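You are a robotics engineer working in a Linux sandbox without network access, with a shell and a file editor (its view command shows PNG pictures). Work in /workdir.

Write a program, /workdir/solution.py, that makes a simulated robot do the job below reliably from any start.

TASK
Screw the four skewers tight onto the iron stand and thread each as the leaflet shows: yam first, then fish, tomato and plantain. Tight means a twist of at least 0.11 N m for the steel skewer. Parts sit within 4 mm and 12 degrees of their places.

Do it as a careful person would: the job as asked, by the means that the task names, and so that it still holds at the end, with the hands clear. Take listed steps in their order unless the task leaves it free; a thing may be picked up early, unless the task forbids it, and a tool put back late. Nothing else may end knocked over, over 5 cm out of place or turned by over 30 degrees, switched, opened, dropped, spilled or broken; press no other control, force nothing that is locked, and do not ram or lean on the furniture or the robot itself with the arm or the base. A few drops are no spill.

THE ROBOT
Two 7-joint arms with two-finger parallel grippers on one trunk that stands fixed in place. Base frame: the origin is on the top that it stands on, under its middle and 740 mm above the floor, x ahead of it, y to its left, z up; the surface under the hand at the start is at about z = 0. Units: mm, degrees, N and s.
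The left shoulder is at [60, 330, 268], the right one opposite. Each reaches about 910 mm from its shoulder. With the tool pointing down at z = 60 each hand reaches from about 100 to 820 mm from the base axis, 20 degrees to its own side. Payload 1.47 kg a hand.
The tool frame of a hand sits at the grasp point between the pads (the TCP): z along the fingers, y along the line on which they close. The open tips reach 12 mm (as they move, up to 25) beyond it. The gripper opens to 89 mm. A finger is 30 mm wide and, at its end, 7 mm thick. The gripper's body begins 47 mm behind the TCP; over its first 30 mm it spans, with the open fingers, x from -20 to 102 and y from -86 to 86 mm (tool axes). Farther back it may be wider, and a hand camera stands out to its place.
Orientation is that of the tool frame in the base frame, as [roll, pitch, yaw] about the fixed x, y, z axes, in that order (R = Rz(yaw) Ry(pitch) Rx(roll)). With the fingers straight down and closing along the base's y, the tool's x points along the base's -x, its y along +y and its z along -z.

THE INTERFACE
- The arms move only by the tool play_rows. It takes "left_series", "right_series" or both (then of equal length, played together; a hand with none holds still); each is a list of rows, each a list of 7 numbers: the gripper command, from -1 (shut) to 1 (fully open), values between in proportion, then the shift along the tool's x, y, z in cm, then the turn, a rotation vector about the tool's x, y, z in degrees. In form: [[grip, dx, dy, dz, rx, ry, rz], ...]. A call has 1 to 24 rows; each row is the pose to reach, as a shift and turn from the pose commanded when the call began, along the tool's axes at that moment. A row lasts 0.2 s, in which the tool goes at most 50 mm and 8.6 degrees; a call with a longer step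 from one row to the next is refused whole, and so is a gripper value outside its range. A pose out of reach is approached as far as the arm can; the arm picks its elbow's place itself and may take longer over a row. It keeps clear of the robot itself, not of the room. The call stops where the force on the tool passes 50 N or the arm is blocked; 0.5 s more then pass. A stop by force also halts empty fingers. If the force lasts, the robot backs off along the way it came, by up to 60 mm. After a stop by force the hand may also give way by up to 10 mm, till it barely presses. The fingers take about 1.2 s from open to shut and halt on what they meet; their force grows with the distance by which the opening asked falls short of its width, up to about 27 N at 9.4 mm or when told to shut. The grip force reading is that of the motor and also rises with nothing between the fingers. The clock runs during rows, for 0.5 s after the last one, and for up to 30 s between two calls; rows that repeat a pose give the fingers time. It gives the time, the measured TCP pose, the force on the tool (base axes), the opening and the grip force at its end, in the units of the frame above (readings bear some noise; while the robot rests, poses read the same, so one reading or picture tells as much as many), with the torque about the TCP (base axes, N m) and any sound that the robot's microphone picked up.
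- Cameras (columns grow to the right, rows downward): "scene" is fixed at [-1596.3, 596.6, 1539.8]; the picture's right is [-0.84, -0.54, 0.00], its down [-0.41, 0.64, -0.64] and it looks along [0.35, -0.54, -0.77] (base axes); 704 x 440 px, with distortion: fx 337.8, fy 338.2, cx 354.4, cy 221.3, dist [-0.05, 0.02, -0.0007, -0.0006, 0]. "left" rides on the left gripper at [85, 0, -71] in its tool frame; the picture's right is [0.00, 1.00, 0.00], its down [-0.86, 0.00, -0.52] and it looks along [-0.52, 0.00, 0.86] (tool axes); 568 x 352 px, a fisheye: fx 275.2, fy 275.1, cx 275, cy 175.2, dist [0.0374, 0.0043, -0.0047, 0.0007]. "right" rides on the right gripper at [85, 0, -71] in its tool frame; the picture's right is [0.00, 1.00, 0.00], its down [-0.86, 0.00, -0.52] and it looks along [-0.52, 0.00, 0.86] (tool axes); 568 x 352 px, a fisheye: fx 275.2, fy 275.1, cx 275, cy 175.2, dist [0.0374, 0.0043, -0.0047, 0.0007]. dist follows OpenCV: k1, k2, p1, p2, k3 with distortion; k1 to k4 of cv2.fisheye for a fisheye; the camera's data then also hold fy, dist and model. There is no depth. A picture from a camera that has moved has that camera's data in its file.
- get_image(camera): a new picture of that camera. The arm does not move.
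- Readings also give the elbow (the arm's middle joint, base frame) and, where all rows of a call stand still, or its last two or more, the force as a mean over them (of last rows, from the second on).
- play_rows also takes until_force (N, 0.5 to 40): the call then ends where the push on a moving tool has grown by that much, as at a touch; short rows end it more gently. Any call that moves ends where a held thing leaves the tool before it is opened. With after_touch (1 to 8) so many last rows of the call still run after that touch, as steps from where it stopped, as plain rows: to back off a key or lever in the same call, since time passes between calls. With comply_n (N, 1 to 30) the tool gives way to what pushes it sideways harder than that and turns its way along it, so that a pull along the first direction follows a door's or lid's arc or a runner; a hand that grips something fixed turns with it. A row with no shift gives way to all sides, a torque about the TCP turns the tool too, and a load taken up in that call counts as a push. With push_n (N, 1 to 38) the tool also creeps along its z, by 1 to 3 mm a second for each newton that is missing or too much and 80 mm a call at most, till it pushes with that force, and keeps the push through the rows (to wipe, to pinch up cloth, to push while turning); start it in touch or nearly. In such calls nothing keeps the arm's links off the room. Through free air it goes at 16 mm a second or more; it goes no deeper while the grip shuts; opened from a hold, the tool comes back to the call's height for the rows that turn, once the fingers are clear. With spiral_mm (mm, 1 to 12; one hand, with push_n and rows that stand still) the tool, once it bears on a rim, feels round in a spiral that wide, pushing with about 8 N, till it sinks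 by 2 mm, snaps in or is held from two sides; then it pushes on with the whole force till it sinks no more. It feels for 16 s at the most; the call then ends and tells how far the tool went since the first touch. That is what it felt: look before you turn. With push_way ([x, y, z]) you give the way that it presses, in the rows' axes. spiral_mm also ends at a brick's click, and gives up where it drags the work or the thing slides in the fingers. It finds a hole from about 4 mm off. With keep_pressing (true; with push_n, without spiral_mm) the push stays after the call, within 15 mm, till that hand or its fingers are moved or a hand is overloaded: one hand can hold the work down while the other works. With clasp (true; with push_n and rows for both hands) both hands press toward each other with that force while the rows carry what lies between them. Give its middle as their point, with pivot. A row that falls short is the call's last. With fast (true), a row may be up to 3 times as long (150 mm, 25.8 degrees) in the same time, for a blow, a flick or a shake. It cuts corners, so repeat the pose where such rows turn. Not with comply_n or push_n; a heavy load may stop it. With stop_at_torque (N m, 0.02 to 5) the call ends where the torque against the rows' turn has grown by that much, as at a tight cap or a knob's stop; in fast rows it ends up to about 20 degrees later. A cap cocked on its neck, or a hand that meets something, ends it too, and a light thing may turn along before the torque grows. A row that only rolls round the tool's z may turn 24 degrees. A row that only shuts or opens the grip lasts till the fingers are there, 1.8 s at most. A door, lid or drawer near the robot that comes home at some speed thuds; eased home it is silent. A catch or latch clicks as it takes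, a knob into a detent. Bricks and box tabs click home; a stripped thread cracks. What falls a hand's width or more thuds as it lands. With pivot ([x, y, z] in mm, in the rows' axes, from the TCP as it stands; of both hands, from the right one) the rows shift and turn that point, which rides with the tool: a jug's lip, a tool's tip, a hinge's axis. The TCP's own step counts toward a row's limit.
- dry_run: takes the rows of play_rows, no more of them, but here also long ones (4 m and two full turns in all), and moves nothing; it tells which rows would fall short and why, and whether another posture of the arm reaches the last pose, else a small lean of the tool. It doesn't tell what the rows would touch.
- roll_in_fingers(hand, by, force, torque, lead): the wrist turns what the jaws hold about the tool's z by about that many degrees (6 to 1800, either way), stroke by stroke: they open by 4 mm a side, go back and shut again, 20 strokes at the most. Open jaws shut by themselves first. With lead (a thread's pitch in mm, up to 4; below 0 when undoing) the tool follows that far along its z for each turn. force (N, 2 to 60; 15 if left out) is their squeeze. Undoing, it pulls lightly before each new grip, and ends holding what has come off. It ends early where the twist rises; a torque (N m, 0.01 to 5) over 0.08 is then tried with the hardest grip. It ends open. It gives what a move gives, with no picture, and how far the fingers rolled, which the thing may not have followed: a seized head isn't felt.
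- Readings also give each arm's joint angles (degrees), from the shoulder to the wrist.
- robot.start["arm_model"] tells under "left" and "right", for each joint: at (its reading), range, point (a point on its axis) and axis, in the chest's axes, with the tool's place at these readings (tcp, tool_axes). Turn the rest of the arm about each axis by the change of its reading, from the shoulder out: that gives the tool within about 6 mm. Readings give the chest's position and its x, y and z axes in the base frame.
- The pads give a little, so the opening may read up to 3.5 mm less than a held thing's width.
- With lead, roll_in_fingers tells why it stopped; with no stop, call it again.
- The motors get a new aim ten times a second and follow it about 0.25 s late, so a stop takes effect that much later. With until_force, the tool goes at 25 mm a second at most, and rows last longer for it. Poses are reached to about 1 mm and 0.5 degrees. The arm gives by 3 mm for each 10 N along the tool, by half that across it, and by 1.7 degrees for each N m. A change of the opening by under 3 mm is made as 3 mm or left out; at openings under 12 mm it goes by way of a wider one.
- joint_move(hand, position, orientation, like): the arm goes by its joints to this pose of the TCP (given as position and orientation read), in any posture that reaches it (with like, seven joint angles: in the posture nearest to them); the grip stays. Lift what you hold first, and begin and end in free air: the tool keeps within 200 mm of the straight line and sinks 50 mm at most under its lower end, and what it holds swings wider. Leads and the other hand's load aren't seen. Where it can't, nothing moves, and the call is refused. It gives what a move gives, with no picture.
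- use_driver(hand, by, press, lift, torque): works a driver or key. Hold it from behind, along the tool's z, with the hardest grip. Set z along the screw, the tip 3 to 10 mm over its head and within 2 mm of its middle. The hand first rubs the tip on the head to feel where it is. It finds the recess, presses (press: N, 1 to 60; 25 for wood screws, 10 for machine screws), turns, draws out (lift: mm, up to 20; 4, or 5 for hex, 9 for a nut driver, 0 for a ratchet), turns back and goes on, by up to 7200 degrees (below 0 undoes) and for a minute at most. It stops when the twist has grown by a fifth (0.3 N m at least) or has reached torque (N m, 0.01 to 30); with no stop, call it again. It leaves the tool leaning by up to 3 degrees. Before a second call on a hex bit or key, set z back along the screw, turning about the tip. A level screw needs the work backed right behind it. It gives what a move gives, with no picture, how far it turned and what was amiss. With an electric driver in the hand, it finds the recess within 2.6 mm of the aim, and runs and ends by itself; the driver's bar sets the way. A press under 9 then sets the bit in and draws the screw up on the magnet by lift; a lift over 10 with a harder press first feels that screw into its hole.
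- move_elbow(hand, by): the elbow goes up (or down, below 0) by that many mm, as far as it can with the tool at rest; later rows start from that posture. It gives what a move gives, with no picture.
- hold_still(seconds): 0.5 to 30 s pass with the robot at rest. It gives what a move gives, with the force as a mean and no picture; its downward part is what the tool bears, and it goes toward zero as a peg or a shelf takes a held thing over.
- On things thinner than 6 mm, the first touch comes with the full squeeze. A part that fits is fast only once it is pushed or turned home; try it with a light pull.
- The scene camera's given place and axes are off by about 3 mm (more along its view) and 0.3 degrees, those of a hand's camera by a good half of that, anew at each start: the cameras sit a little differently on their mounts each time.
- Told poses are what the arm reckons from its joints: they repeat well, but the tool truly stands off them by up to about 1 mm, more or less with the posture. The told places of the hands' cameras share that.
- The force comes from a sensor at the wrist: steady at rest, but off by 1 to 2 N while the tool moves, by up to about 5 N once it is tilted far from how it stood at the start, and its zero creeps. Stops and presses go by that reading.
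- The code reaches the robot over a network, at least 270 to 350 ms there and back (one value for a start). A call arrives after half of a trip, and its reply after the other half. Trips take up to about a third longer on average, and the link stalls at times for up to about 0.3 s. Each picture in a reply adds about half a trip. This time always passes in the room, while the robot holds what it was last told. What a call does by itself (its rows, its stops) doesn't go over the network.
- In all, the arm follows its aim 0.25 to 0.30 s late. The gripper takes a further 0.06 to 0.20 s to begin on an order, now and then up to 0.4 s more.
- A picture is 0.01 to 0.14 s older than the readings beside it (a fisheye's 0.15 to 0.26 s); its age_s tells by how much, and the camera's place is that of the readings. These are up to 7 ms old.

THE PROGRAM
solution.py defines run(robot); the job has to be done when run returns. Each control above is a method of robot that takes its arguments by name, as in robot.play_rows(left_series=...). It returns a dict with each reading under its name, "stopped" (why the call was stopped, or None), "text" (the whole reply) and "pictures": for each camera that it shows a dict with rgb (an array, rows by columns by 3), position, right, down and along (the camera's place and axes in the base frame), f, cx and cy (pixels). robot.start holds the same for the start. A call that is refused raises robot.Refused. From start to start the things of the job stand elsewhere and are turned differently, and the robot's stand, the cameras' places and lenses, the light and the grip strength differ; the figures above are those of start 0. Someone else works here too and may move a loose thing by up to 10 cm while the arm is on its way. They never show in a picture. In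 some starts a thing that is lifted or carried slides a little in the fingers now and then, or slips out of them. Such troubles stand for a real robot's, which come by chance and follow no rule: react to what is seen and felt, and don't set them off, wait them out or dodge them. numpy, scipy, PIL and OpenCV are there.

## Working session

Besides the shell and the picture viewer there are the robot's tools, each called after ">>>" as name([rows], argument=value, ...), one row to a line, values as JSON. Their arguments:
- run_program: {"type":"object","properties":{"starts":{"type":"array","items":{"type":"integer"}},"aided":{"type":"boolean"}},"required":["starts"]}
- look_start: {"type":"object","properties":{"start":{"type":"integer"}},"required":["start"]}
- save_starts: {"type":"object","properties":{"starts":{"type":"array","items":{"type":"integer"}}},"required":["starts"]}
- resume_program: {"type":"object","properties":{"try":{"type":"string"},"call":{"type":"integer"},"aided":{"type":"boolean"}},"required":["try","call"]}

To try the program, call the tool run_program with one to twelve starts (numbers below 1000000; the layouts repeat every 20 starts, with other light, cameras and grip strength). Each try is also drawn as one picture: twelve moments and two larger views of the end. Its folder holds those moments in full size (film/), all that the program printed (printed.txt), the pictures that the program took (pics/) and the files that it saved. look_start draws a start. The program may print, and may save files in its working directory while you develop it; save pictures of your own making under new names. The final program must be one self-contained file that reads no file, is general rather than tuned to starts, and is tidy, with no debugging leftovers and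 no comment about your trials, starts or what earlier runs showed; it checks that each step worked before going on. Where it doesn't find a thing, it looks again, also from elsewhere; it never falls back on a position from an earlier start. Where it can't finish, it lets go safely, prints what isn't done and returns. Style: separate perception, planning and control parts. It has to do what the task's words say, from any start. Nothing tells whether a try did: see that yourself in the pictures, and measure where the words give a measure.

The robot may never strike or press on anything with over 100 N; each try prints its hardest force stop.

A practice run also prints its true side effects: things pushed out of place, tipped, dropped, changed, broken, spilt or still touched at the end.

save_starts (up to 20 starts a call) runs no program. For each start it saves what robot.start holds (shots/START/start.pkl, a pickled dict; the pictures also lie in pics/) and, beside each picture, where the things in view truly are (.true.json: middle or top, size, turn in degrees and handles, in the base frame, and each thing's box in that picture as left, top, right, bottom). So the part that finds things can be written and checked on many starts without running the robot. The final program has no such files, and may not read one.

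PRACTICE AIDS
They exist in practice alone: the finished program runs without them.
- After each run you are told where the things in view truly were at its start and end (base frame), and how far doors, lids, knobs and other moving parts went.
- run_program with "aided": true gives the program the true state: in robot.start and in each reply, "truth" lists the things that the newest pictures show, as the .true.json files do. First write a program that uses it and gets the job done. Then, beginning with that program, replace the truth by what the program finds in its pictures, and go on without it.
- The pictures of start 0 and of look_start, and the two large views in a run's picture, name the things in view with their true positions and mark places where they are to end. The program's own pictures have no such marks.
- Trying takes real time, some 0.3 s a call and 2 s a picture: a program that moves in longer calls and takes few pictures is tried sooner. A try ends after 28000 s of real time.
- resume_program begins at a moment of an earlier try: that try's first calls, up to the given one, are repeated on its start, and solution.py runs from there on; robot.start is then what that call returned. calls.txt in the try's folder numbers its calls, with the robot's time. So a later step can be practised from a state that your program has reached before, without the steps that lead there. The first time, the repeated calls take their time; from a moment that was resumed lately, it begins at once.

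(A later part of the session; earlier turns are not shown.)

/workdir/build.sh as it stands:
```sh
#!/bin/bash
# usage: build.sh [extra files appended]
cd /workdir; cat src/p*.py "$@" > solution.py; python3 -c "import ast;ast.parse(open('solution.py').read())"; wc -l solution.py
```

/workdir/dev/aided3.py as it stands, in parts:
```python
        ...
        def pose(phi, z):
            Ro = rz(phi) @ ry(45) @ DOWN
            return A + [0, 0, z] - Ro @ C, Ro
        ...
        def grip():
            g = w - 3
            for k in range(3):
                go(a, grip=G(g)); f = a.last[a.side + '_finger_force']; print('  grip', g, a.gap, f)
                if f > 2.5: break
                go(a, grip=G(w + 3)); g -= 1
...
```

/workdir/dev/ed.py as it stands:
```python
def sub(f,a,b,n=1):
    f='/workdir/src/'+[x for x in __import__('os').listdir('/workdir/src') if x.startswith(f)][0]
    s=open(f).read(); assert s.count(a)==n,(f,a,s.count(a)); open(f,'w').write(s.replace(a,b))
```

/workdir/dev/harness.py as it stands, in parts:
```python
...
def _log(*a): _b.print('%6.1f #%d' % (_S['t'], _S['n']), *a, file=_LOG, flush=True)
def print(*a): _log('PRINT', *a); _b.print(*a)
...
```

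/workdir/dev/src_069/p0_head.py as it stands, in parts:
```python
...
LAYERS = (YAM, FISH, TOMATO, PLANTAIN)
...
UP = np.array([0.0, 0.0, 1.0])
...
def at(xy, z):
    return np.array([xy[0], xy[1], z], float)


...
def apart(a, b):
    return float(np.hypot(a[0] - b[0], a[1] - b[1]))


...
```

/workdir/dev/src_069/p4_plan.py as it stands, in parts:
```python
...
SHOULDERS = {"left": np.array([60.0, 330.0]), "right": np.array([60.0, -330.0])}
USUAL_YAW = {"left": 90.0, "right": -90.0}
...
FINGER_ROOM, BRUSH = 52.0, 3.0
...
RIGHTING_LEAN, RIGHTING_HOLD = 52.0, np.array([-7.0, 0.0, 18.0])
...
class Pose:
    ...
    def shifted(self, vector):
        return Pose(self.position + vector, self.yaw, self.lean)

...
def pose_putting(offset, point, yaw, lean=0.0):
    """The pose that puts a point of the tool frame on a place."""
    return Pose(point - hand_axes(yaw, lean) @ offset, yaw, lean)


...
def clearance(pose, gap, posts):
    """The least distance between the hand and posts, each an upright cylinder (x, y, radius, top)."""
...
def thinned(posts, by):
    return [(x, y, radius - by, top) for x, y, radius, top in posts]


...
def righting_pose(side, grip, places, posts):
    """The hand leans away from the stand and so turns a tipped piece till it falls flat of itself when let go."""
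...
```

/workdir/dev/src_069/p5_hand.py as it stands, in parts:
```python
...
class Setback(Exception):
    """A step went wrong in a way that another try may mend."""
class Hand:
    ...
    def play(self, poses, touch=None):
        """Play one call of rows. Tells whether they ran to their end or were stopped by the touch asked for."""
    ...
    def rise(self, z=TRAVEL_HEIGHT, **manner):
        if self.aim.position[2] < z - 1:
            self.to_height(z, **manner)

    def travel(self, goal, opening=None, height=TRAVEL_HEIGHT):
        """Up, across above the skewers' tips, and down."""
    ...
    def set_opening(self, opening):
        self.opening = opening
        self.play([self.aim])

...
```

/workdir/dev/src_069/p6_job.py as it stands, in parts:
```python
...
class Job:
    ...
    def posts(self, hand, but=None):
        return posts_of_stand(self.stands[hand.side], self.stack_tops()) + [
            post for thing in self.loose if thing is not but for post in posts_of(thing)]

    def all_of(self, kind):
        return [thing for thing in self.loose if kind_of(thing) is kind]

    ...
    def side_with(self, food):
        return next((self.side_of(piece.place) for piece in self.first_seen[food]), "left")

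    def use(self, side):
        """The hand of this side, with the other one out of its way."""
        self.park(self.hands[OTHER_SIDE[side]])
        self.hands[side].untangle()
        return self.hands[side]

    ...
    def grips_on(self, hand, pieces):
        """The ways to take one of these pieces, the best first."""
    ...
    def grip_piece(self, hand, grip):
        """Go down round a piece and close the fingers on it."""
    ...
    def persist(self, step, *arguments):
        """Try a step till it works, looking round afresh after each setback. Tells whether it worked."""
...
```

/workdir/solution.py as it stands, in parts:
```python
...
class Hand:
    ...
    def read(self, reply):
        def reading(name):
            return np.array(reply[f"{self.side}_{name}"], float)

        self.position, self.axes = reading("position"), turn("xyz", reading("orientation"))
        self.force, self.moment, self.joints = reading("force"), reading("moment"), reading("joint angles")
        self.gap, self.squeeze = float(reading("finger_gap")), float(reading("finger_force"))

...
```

```bash
cd /workdir; cat > /tmp/e.py <<'EOF'
from ed import sub
sub('p6', '''        goal = righting_pose(hand.side, grip, places, self.posts(hand, but=grip.thing))
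        self.grip_piece(hand, grip)
''', '''        goal = righting_pose(hand.side, grip, places, self.posts(hand, but=grip.thing))
        if goal is None:
            raise Setback(f"the hand has no room to lay the {grip.thing.food.name} flat")
        self.grip_piece(hand, grip)
''')
sub('p4', '''    return max((pose_putting(RIGHTING_HOLD, at(place, height), share * USUAL_YAW[side], lean)
                for place in places for share in (1.0, 0.8, 0.6)), key=merit)
''', '''    poses = [pose_putting(RIGHTING_HOLD, at(place, height), share * USUAL_YAW[side], lean)
             for place in places for share in (1.0, 0.8, 0.6)]
    roomy = [pose for pose in poses if clearance(pose, grip.opening, thinned(posts, BRUSH)) > 0.5]
    return max(roomy, key=merit, default=None)
''')
EOF
cd dev; PYTHONPATH=. python3 /tmp/e.py; cat harness.py | head -80; cat tip3.py; ls
```

```text
# ---------------- development harness (never in the final program) ----------------
import json as _json, time as _time, traceback as _tb, builtins as _b
_LOG = open('log.txt', 'w'); _META = []; _S = {'truth': None, 't': 0, 'n': 0, 'ctx': []}
np.set_printoptions(suppress=True, precision=1, linewidth=200)
def _log(*a): _b.print('%6.1f #%d' % (_S['t'], _S['n']), *a, file=_LOG, flush=True)
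def print(*a): _log('PRINT', *a); _b.print(*a)
class _Robot:
    def __init__(s, r): s.r = r; s.start = r.start; s.Refused = r.Refused; _S['truth'] = r.start.get('truth')
    def __getattr__(s, n):
        f = getattr(s.r, n)
        def call(**k):
            _S['n'] += 1
            r = f(**k); _S['t'] = r.get('t', _S['t']); _S['truth'] = r.get('truth', _S['truth'])
            if n in ('move_elbow', 'joint_move'): _log(n, k['hand'], np.round(r[k['hand'] + '_joint angles']), r[k['hand'] + '_position'])
            if r.get('stopped') and 'as much' not in r['stopped']: _log('STOP', r['stopped'][:120])
            for l in r['text'].split('\n'):
                if 'heard' in l or 'out of reach' in l or 'fall short' in l: _log('TEXT', l[:200])
            return r
        return call
def _short(x):
    if isinstance(x, Hand): return x.side
    if isinstance(x, Food): return x.name
    if isinstance(x, Grip): return 'Grip(%s %s lean %d open %d)' % (_short(x.thing), round(x.pose.yaw), x.pose.lean, x.opening)
    if isinstance(x, Piece): return '%s@%s/%.0f q%.2f' % (x.food.name, x.place, x.yaw, x.quality) + ('' if x.floor == 4 else ' floor %.1f' % x.floor) + (' tilt %.0f' % x.tilt if x.tilt else '')
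    if isinstance(x, Fallen): return 'fallen@%s/%.0f q%.2f' % (x.place, x.yaw, x.quality)
    if isinstance(x, Skewer): return 'sk@%s q%.2f' % (x.place, x.quality)
    if isinstance(x, Pose): return 'Pose(%s %.0f %.0f)' % (x.position, x.yaw, x.lean)
    if isinstance(x, View): return 'view'
    if isinstance(x, (tuple, list)): return '(' + ', '.join(_short(y) for y in x) + ')'
    if isinstance(x, float): return '%.2f' % x
    return str(x)
def _trace(owner, name, after=None, quiet=False):
    f = getattr(owner, name) if isinstance(owner, type) else owner[name]
    def g(*a, **k):
        _S['ctx'].append(name)
        try: r = f(*a, **k)
        finally: _S['ctx'].pop()
        if not quiet: _log(name, _short(a[1:]), '->', _short(r), after(*a) if after else '')
        return r
    setattr(owner, name, g) if isinstance(owner, type) else owner.__setitem__(name, g)
def _true(n): return [t for t in _S['truth'] or [] if n in t['name']]
def _stand(job, hand, *a):
    s = job.stands[hand.side]; t = _true('stand')
    return '%s %.2f' % (s.centre, s.yaw) + (' err %s %.1f' % (s.centre - t[0]['centre'][:2], wrap(s.yaw - t[0]['yaw'], 90)) if t else '') + (' mount %s cast %s' % (hand.mount.error, [round(float(c), 2) for c in hand.mount.cast]) if a and not np.isscalar(a[0]) else '')
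def _state(job, hand, *a): return 'pos %s F %s gap %.1f sq %.1f q %s' % (hand.position, hand.force, hand.gap, hand.squeeze, hand.joints.round().astype(int))
_look = Hand.look
def _look2(h):
    v = _look(h)
    _META.append(dict(tag=_S['ctx'][-1] if _S['ctx'] else '', side=h.side, p=h.position.tolist(), R=h.axes.tolist(), gap=h.gap, t=_S['t'], n=_S['n'], mount=[h.mount.place.tolist(), h.mount.axes.tolist(), h.mount.error.tolist()], truth=[{k: t.get(k) for k in ('name', 'centre', 'yaw', 'tilt')} for t in _S['truth'] or []]))
    return v
Hand.look = _look2
for _n in ('calibrate', 'sight_stand'): _trace(Job, _n, _stand)
for _n in ('first_look', 'survey'): _trace(Job, _n, lambda j, *a: '%d: %s' % (len(j.loose), _short(sorted(j.loose, key=_short))))
for _n in ('turn_foot', 'grip_rod', 'feel_down', 'spin_down', 'grip_piece', 'hole_in_hand', 'lower_over_tip', 'set_down'): _trace(Job, _n, _state)
for _n in ('tighten', 'confirm', 'stand_is_in_place', 'sits_on_skewer', 'move_aside'): _trace(Job, _n)
for _n in ('survey_views', 'seat_skewer', 'carry_to_skewer'): _trace(Job, _n, quiet=True)
for _n in ('slide_of_held', 'shows_on_skewer'): _trace(globals(), _n)
_run = run
def run(robot):
    try: _run(_Robot(robot))
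    except Exception: _log(_tb.format_exc()); raise
    finally: _json.dump(_META, open('meta.json', 'w')); _log('END cpu %.0f' % _time.process_time())
for _n in ('find_fallen', 'sight_fallen', 'lay_ready'): _trace(Job, _n)
_trace(Job, 'close_on_fallen', _state)
_so = Hand.set_opening
def _so2(hand, o):
    _so(hand, o)
    if _S['ctx'][-1:] == ['grip_piece']: _log('step %.1f gap %.1f sq %.1f' % (o, hand.gap, hand.squeeze))
Hand.set_opening = _so2
def _spin(job, hand, index):
    st = job.stands[hand.side]; s = _true('stand')
    T = [t for t in _S['truth'] or [] if apart(t['centre'], st.stud(index)) < 8 and t['name'][:3] in ('yam', 'fis')]
    return 'true ' + ' '.join('%s %.0f' % (t['name'][:4], wrap(t['yaw'] - (s[0]['yaw'] if s else st.yaw), 90)) for t in T)
_trace(Job, 'sight_spin', _spin)
_trace(Job, 'turn_back', _state)
_cg = Job.close_gently
def _cg2(job, hand, food):
    _cg(job, hand, food)
def _near(place, food): return [t for t in _S['truth'] if apart(t['centre'], place) < 45 and t['name'][:3] == {TOMATO: 'che'}.get(food, food.name[:3]) and 20 < (t.get('tilt') or 0) < 160]
def _work(job):
    job.persist(job.first_look)
    rng = np.random.default_rng(int(job.stands['left'].centre[0] * 1000) % 1000)
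    job.stacks = [[] for _ in range(4)]; job.stacks[0] = None
    for food, lean in ((TOMATO, 44), (TOMATO, 74), (TOMATO, 74), (PLANTAIN, 74), (FISH, 66)):
      try:
        hand = job.use(job.side_with(food)); side = hand.side
        P = sorted(job.all_of(food), key=lambda p: -apart(p.place, SHOULDERS[side]))
        piece = P[rng.integers(2)]
        g = min([g for g in job.grips_on(hand, [piece]) if not g.pose.lean], key=lambda g: abs(g.pose.yaw - USUAL_YAW[side]))
        hand.travel(g.pose.shifted(64.0 * UP), opening=g.opening)
        job.grip_piece(hand, g)
        yaw = USUAL_YAW[side]
        hand.travel(pose_putting(PAD_MIDDLE, at(piece.place, 70), yaw, lean), height=130)
        hand.move(pose_putting(PAD_MIDDLE, at(piece.place, 23 if lean < 60 else 46), yaw, lean), pace=5, touch=3)
        hand.set_opening(hand.gap + 14); del job.taken_at[side]
        hand.rise(160); hand.move(Pose(at(piece.place, 160), yaw)); hand.look()
        T = _near(piece.place, food); _log('TIPPED', food.name, [(t['centre'], t['tilt']) for t in T])
        job.survey(side)
        for k in range(3):
            if not T: break
            p = job.find_tipped(food); job.loose.append(p)
            G = job.grips_on(hand, [p])
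            if not G: _log('HOOK no grip'); break
            hand.travel(G[0].pose.shifted(64.0 * UP), opening=G[0].opening)
            job.lay_flat(hand, G[0])
            hand.look_from(Pose(at(p.place, 160), yaw)); T = _near(p.place, food); _log('AFTER', [(t['centre'], t['tilt']) for t in T], len(job.all_of(food)))
      except Setback as s: _log('HOOK', s); job.free_hands(); job.survey(side)
Job.work = _work
_all.py
aided1.py
aided2.py
aided3.py
base.py
cam.py
data.py
drop1.py
e1.py
e2.py
ed.py
explore1.py
explore10.py
explore2.py
explore3.py
explore4.py
explore5.py
explore6.py
explore7.py
explore8.py
explore9.py
harness.py
kin.py
lg.sh
miss1.py
mont.py
rv.py
sk.pkl
solution_021.py
solution_ctx4.py
sq.pkl
sq1.py
src_049
src_060
src_066
src_069
src_before_square
src_with_square
t1.py
t10.py
t11.py
t12.py
t13.py
t14.py
t15.py
t16.py
t17.py
t18.py
t19.py
t2.py
t20.py
t21.py
t22.py
t23.py
t24.py
t25.py
t26.py
t27.py
t28.py
t29.py
t3.py
t30.py
t31.py
t32.py
t33.py
t4.py
t40.py
t41.py
t42.py
t43.py
t44.py
t45.py
t46.py
t47.py
t48.py
t49.py
t5.py
t50.py
t51.py
t52.py
t53.py
t54.py
t6.py
t7.py
t8.py
t9.py
tip2.py
tip3.py
tp1.py
tp2.py
tv.py
x1.py
x10.py
x11.py
x2.py
x3.py
x4.py
x5.py
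x6.py
x7.py
x8.py
x9.py
x9v.py
x_common.py
```

```bash
cd /workdir; ls runs | head -5; ls runs | wc -l; ls runs/$(ls runs | tail -1); grep -rli "dent" runs --include=*.txt | head; grep -h "^ *[0-9.]* #[0-9]* grip_piece" runs/066*/log.txt | awk '{for(i=1;i<=NF;i++) if($i=="sq") s=$(i+1); match($0,/Grip\([a-z]*/); print substr($0,RSTART+5,RLENGTH-5), s}' | sort -k1,1 -k2,2n | awk '{a[$1]=a[$1]" "$2} END{for(k in a) print k": "a[k]}'; grep -h "step" runs/066*/log.txt | head -30
```

```text
002_start1
003_start0
004_start0
005_start0
006_start0
194
calls.txt
film
film.png
log.txt
meta.json
pics
printed.txt
solution.py
tomato:  3.2 3.3 3.4 3.4 3.4 3.5 3.7 3.7 3.9 3.9 4.0 4.0 4.1 4.1 4.2 4.3 4.3 4.4 4.5 4.6 4.6 4.8 4.8 4.8 4.9 4.9 4.9 5.0 5.0 5.0 5.1 5.1 5.1 5.2 5.3 5.3 5.3 5.3 5.4 5.5 5.6 5.6 5.7 6.1 6.1 6.1 6.2 6.4 6.6 7.4
plantain:  3.2 3.7 3.9 3.9 4.0 4.0 4.3 4.3 4.5 4.5 4.6 4.6 4.7 4.8 4.8 4.8 4.9 4.9 4.9 4.9 5.1 5.2 5.2 5.2 5.2 5.3 5.3 5.3 5.5 5.5 5.5 5.5 5.5 5.5 5.6 5.6 5.6 5.7 5.7 5.8 5.9 6.0 6.1 6.1 6.2 6.5 7.0
yam:  3.2 3.5 3.6 3.8 3.8 4.0 4.1 4.2 4.4 4.5 4.6 4.7 4.9 5.0 5.0 5.0 5.0 5.0 5.1 5.1 5.2 5.2 5.2 5.3 5.4 5.4 5.4 5.4 5.5 5.5 5.6 5.6 5.7 5.8 5.8 5.9 6.0 6.0 6.0 6.0 6.3 6.3 6.4 6.4 6.4 6.5 6.8 6.8 7.5
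fish:  3.1 3.3 3.3 3.3 3.5 3.5 3.5 3.6 3.6 3.7 3.9 3.9 4.0 4.0 4.0 4.1 4.1 4.1 4.2 4.2 4.3 4.4 4.6 4.6 4.6 4.6 4.7 4.7 4.8 4.9 4.9 5.1 5.1 5.1 5.2 5.3 5.3 5.3 5.4 5.6 5.6 5.6 5.6 5.6 5.6 5.7 5.9 5.9 5.9 6.0 6.0 6.2 6.4 6.4 6.9 7.0 7.0 7.7 8.3 10.0 10.5
 894.0 #478 step 28.2 gap 30.0 sq 5.6
 928.9 #499 step 28.2 gap 29.6 sq 6.0
 965.2 #520 step 28.2 gap 30.4 sq 6.0
1001.1 #541 step 28.2 gap 30.0 sq 5.4
1082.1 #585 step 29.9 gap 29.6 sq 0.1
1083.8 #586 step 26.7 gap 28.3 sq 3.9
1126.8 #615 step 29.9 gap 30.0 sq 0.1
1128.5 #616 step 26.7 gap 28.3 sq 4.7
1175.5 #649 step 29.9 gap 30.0 sq 0.0
1177.2 #650 step 26.7 gap 28.3 sq 4.6
1212.7 #671 step 29.9 gap 31.2 sq 4.2
1235.7 #683 step 29.9 gap 30.0 sq 0.1
1237.4 #684 step 26.7 gap 28.3 sq 4.6
1285.9 #713 step 26.3 gap 27.9 sq 5.7
1315.7 #730 step 26.3 gap 27.9 sq 5.6
1351.3 #752 step 26.3 gap 27.9 sq 5.0
1450.3 #810 step 26.3 gap 27.9 sq 5.0
1510.0 #846 step 30.0 gap 31.5 sq 5.6
1539.7 #864 step 30.0 gap 31.5 sq 5.5
1570.0 #882 step 30.0 gap 31.5 sq 6.5
1601.9 #901 step 30.0 gap 31.5 sq 5.8
 669.5 #345 step 28.2 gap 30.4 sq 5.1
 702.0 #365 step 28.2 gap 30.1 sq 5.4
 733.5 #384 step 28.2 gap 30.4 sq 4.0
 763.8 #404 step 28.2 gap 30.1 sq 5.0
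 842.3 #450 step 29.9 gap 29.7 sq 0.1
 843.9 #451 step 26.7 gap 28.7 sq 4.0
 876.5 #472 step 29.9 gap 30.4 sq 0.0
 878.1 #473 step 26.7 gap 28.3 sq 4.8
 910.0 #494 step 29.9 gap 30.1 sq 0.1
```

```bash
cd /workdir; cat > dev/dent1.py <<'EOF'
def _work(job):
    job.persist(job.first_look)
    for food in LAYERS:
        hand = job.use(job.side_with(food)); side = hand.side
        P = sorted(job.all_of(food), key=lambda p: -apart(p.place, SHOULDERS[side]))
        for piece, less in zip(P[:2], (1.5, 30.0)):
            G = [g for g in job.grips_on(hand, [piece]) if not g.pose.lean]
            if not G: continue
            g = G[0]
            hand.travel(g.pose.shifted(64.0 * UP), opening=g.opening)
            job.grip_piece(hand, g); o = hand.opening
            hand.set_opening(food.width + 6)
            hand.set_opening(max(o - less, 0.0)); hand.play([hand.aim] * 5)
            _log('SQUEEZE', food.name, piece.place, 'gap', hand.gap, 'sq', hand.squeeze)
            hand.set_opening(food.width + 6); hand.set_opening(o); hand.play([hand.aim] * 2)
            _log('AGAIN', food.name, 'gap', hand.gap, 'sq', hand.squeeze)
            hand.set_opening(g.opening); del job.taken_at[side]; job.loose.append(piece); hand.rise()
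Job.work = _work
EOF
./build.sh dev/harness.py dev/dent1.py; grep -h -B4 -A1 "sq 10\.[05] q" runs/066*/log.txt | cut -c1-220
```

```text
1971 solution.py
 950.8 #512 sits_on_skewer (right, 1, fish) -> True 
 952.8 #514 sight_spin (right, 1) -> -1.75 true yam  0 fish -1
 959.0 #517 confirm (right, fish@[ 252.5 -360.5]/-9 q1.64) -> True 
 964.8 #520 step 29.9 gap 30.8 sq 10.5
 964.8 #520 grip_piece (right, Grip(fish@[ 252.5 -360.5]/-9 q1.64 -189 lean -12 open 43)) -> None pos [ 255.9 -361.3   33.2] F [1.  0.3 0. ] gap 30.8 sq 10.5 q [ -8 -20  -1 173  -1  38   0]
 974.5 #525 set_down (right, Pose([ 312.3 -368.5   33.6] -189 -12)) -> None pos [ 312.3 -369.2  193.1] F [1.4 0.3 0. ] gap 45.2 sq 0.0 q [ -8 -31  -1 150   0  73   1]
--
 980.9 #548 sits_on_skewer (right, 1, fish) -> True 
 982.9 #550 sight_spin (right, 1) -> -2.75 true yam  -2 fish -2
 988.5 #553 confirm (right, fish@[ 248.1 -361.7]/0 q1.64) -> True 
 995.8 #557 step 29.9 gap 30.8 sq 10.0
 995.8 #557 grip_piece (right, Grip(fish@[ 248.1 -361.7]/0 q1.64 -180 lean -12 open 43)) -> None pos [ 251.5 -361.6   33.9] F [-0.3  0.   0.2] gap 30.8 sq 10.0 q [-12 -21   5 174   0  39  -8]
1005.3 #562 set_down (right, Pose([ 310.1 -361.6   33.6] -180 -12)) -> None pos [ 308.5 -361.5  191.6] F [-0.2 -0.1 -0.5] gap 45.2 sq 0.1 q [-10 -32   4 151   1  73  -8]
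```

>>> run_program(starts=[579], aided=true)

```text
start 579: the program ran to its end; ended at 253 s after 144 calls; force stops 0; side effects: roast tomato2 broken; picture: runs/070_start579/film.png
truly, at the start (base frame, mm): iron skewer stand middle [306.0, -198.0, 13.0], turned -97.0 degrees; yam chunk middle [259.0, 152.0, 15.0], turned -90.0 degrees; fish chunk middle [248.0, -362.0, 15.0], turned -90.0 degrees; cherry tomato middle [248.0, -428.0, 17.0], turned -90.0 degrees; plantain chunk middle [323.0, 152.0, 14.0], turned -90.0 degrees; yam chunk middle [259.0, 94.0, 15.0], turned -90.0 degrees; fish chunk middle [306.0, -362.0, 15.0], turned -90.0 degrees; cherry tomato middle [306.0, -428.0, 17.0], turned -90.0 degrees; plantain chunk middle [323.0, 94.0, 14.0], turned -90.0 degrees; yam chunk middle [259.0, 36.0, 15.0], turned -90.0 degrees; fish chunk middle [364.0, -362.0, 15.0], turned -90.0 degrees; cherry tomato middle [364.0, -428.0, 17.0], turned -90.0 degrees; plantain chunk middle [323.0, 36.0, 14.0], turned -90.0 degrees; yam chunk middle [259.0, -22.0, 15.0], turned -90.0 degrees; fish chunk middle [422.0, -362.0, 15.0], turned -90.0 degrees; cherry tomato middle [422.0, -428.0, 17.0], turned -90.0 degrees
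truly, at the end (base frame, mm): iron skewer stand middle [306.0, -198.0, 13.0], turned -97.0 degrees; yam chunk middle [259.0, 152.0, 15.0], turned -90.0 degrees; fish chunk middle [248.0, -362.0, 15.0], turned -90.0 degrees; cherry tomato middle [248.0, -428.0, 17.0], turned -90.0 degrees; plantain chunk middle [323.0, 152.0, 14.0], turned -90.0 degrees; yam chunk middle [259.0, 94.0, 15.0], turned -90.0 degrees; fish chunk middle [306.0, -362.0, 15.0], turned -90.0 degrees; cherry tomato middle [306.0, -428.0, 17.0], turned -90.0 degrees; plantain chunk middle [323.0, 94.0, 14.0], turned -90.0 degrees; yam chunk middle [259.0, 36.0, 15.0], turned -90.0 degrees; fish chunk middle [364.0, -362.0, 15.0], turned -90.0 degrees; cherry tomato middle [364.0, -428.0, 17.0], turned -90.0 degrees; plantain chunk middle [323.0, 36.0, 14.0], turned -90.0 degrees; yam chunk middle [258.0, -22.0, 15.0], turned -89.0 degrees; fish chunk middle [422.0, -362.0, 15.0], turned -90.0 degrees; cherry tomato middle [422.0, -428.0, 17.0], turned -90.0 degrees
Not done: skewer 1 is not on the stand and bears no food; skewer 2 is not on the stand and bears no food; skewer 3 is not on the stand and bears no food; skewer 4 is not on the stand and bears no food.
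```

```bash
cd /workdir; grep -E "SQUEEZE|AGAIN|TEXT|step" runs/070*/log.txt | cut -c1-200
```

```text
   5.2 #2 TEXT right hand out of reach, approached as far as the arm can: row 1
  63.0 #32 TEXT left hand out of reach, approached as far as the arm can: row 1
  73.7 #37 step 28.2 gap 30.4 sq 4.3
  78.5 #40 SQUEEZE yam [258.7 -21.4] gap 30.0 sq 6.9
  82.8 #43 AGAIN yam gap 30.4 sq 4.5
  95.0 #50 step 28.2 gap 30.0 sq 4.8
 100.2 #53 SQUEEZE yam [258.7  36.8] gap 27.6 sq 26.1
 104.5 #56 AGAIN yam gap 29.2 sq 2.8
 122.2 #65 step 29.9 gap 29.6 sq 0.1
 123.8 #66 step 26.7 gap 28.3 sq 3.5
 128.6 #69 SQUEEZE fish [ 422.2 -362. ] gap 27.9 sq 6.6
 132.5 #72 AGAIN fish gap 28.3 sq 4.2
 144.5 #79 step 29.9 gap 30.0 sq 0.0
 146.2 #80 step 26.7 gap 28.3 sq 4.7
 151.0 #83 SQUEEZE fish [ 363.9 -361.9] gap 26.8 sq 25.6
 155.2 #86 AGAIN fish gap 27.9 sq 4.5
 167.5 #93 step 26.3 gap 27.9 sq 4.8
 172.3 #96 SQUEEZE tomato [ 421.7 -428.3] gap 27.9 sq 6.6
 176.3 #99 AGAIN tomato gap 28.3 sq 3.4
 188.4 #106 step 26.3 gap 27.9 sq 4.8
 193.3 #109 SQUEEZE tomato [ 363.6 -428.3] gap 22.0 sq 26.2
 197.5 #112 AGAIN tomato gap 25.6 sq 0.1
 214.7 #121 step 30.0 gap 31.6 sq 4.1
 219.5 #124 SQUEEZE plantain [322.6 -21.5] gap 31.6 sq 6.0
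 223.7 #127 AGAIN plantain gap 31.6 sq 3.8
 235.7 #134 step 30.0 gap 32.0 sq 3.6
 240.5 #137 SQUEEZE plantain [322.6  36.7] gap 28.3 sq 25.8
 244.7 #140 AGAIN plantain gap 30.8 sq 0.4
```

```bash
cd /workdir; python3 - <<'EOF'
import re,glob,collections,numpy as np
D=collections.defaultdict(list)
for f in sorted(glob.glob('runs/05[89]*/log.txt')+glob.glob('runs/06[0-6]*/log.txt')+glob.glob('runs/049*/log.txt')):
    last=[]
    for l in open(f):
        m=re.search(r'step ([\d.]+) gap ([\d.]+) sq ([\d.]+)',l)
        if m: last.append(tuple(map(float,m.groups())))
        m=re.search(r'grip_piece \((\w+), Grip\((\w+)@.* lean (-?\d+) open',l)
        if m and last:
            D[m.group(2),int(m.group(3))!=0,last[-1][0]].append(last[-1][1:]); last=[]
for k in sorted(D):
    a=np.array(D[k]); print(k,len(a),'gap %.1f'%np.median(a[:,0]),'sq',np.percentile(a[:,1],[0,10,50,90,100]).round(1), '>7: %d'%(a[:,1]>7).sum())
EOF
```

```text
('fish', False, 25.9) 3 gap 28.6 sq [3.6 3.6 3.7 5.  5.3] >7: 0
('fish', False, 26.7) 200 gap 28.4 sq [ 3.1  3.7  5.1  6.6 10.1] >7: 12
('fish', False, 29.1) 1 gap 30.9 sq [6.3 6.3 6.3 6.3 6.3] >7: 0
('fish', False, 29.9) 12 gap 31.2 sq [3.2 3.7 5.8 7.6 9.7] >7: 3
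('fish', True, 26.7) 1 gap 28.4 sq [4.2 4.2 4.2 4.2 4.2] >7: 0
('fish', True, 29.1) 14 gap 30.9 sq [4.9 5.1 6.4 7.  7.4] >7: 1
('fish', True, 29.9) 45 gap 31.2 sq [ 3.1  3.3  4.2  6.2 10.5] >7: 3
('plantain', False, 29.2) 4 gap 31.6 sq [4.  4.  4.6 5.9 6.2] >7: 0
('plantain', False, 30.0) 205 gap 31.7 sq [ 3.2  4.   5.2  6.3 10.1] >7: 9
('tomato', False, 25.6) 1 gap 27.9 sq [5.1 5.1 5.1 5.1 5.1] >7: 0
('tomato', False, 26.3) 210 gap 28.0 sq [3.2 3.9 4.8 6.1 7.7] >7: 4
('tomato', True, 26.3) 18 gap 28.1 sq [3.8 4.3 5.8 6.6 7.4] >7: 1
('yam', False, 27.4) 2 gap 29.7 sq [6.7 6.7 6.8 6.9 6.9] >7: 0
('yam', False, 28.2) 203 gap 30.0 sq [ 3.2  4.   5.3  6.4 10.5] >7: 9
('yam', True, 28.2) 8 gap 30.0 sq [3.9 4.  5.5 6.9 8.1] >7: 1
```

```bash
cd /workdir; ./build.sh; awk 'length>120' solution.py; grep -n -i -E "truth|open\(|harness|debug|_log" solution.py; cp -r src dev/src_071; python3 - <<'EOF'
import ast,re
src=open('/workdir/solution.py').read()
tree=ast.parse(src)
names=[n.name for n in ast.walk(tree) if isinstance(n,(ast.FunctionDef,ast.ClassDef))]
names+=[t.id for n in tree.body if isinstance(n,ast.Assign) for tt in n.targets for t in ast.walk(tt) if isinstance(t,ast.Name)]
names+=[a.asname or a.name for n in tree.body if isinstance(n,(ast.Import,ast.ImportFrom)) for a in n.names]
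print('unused:',[n for n in names if len(re.findall(r'\b'+n+r'\b',src))<2])
import builtins,symtable
g=set(symtable.symtable(src,'s','exec').get_identifiers())
def walk(t):
    for s in t.get_symbols():
        if s.is_global() and t.get_type()!='module' and s.get_name() not in g and not hasattr(builtins,s.get_name()): print('undefined',t.get_name(),s.get_name())
    for c in t.get_children(): walk(c)
walk(symtable.symtable(src,'s','exec'))
EOF
```

```text
1868 solution.py
unused: ['run']
```

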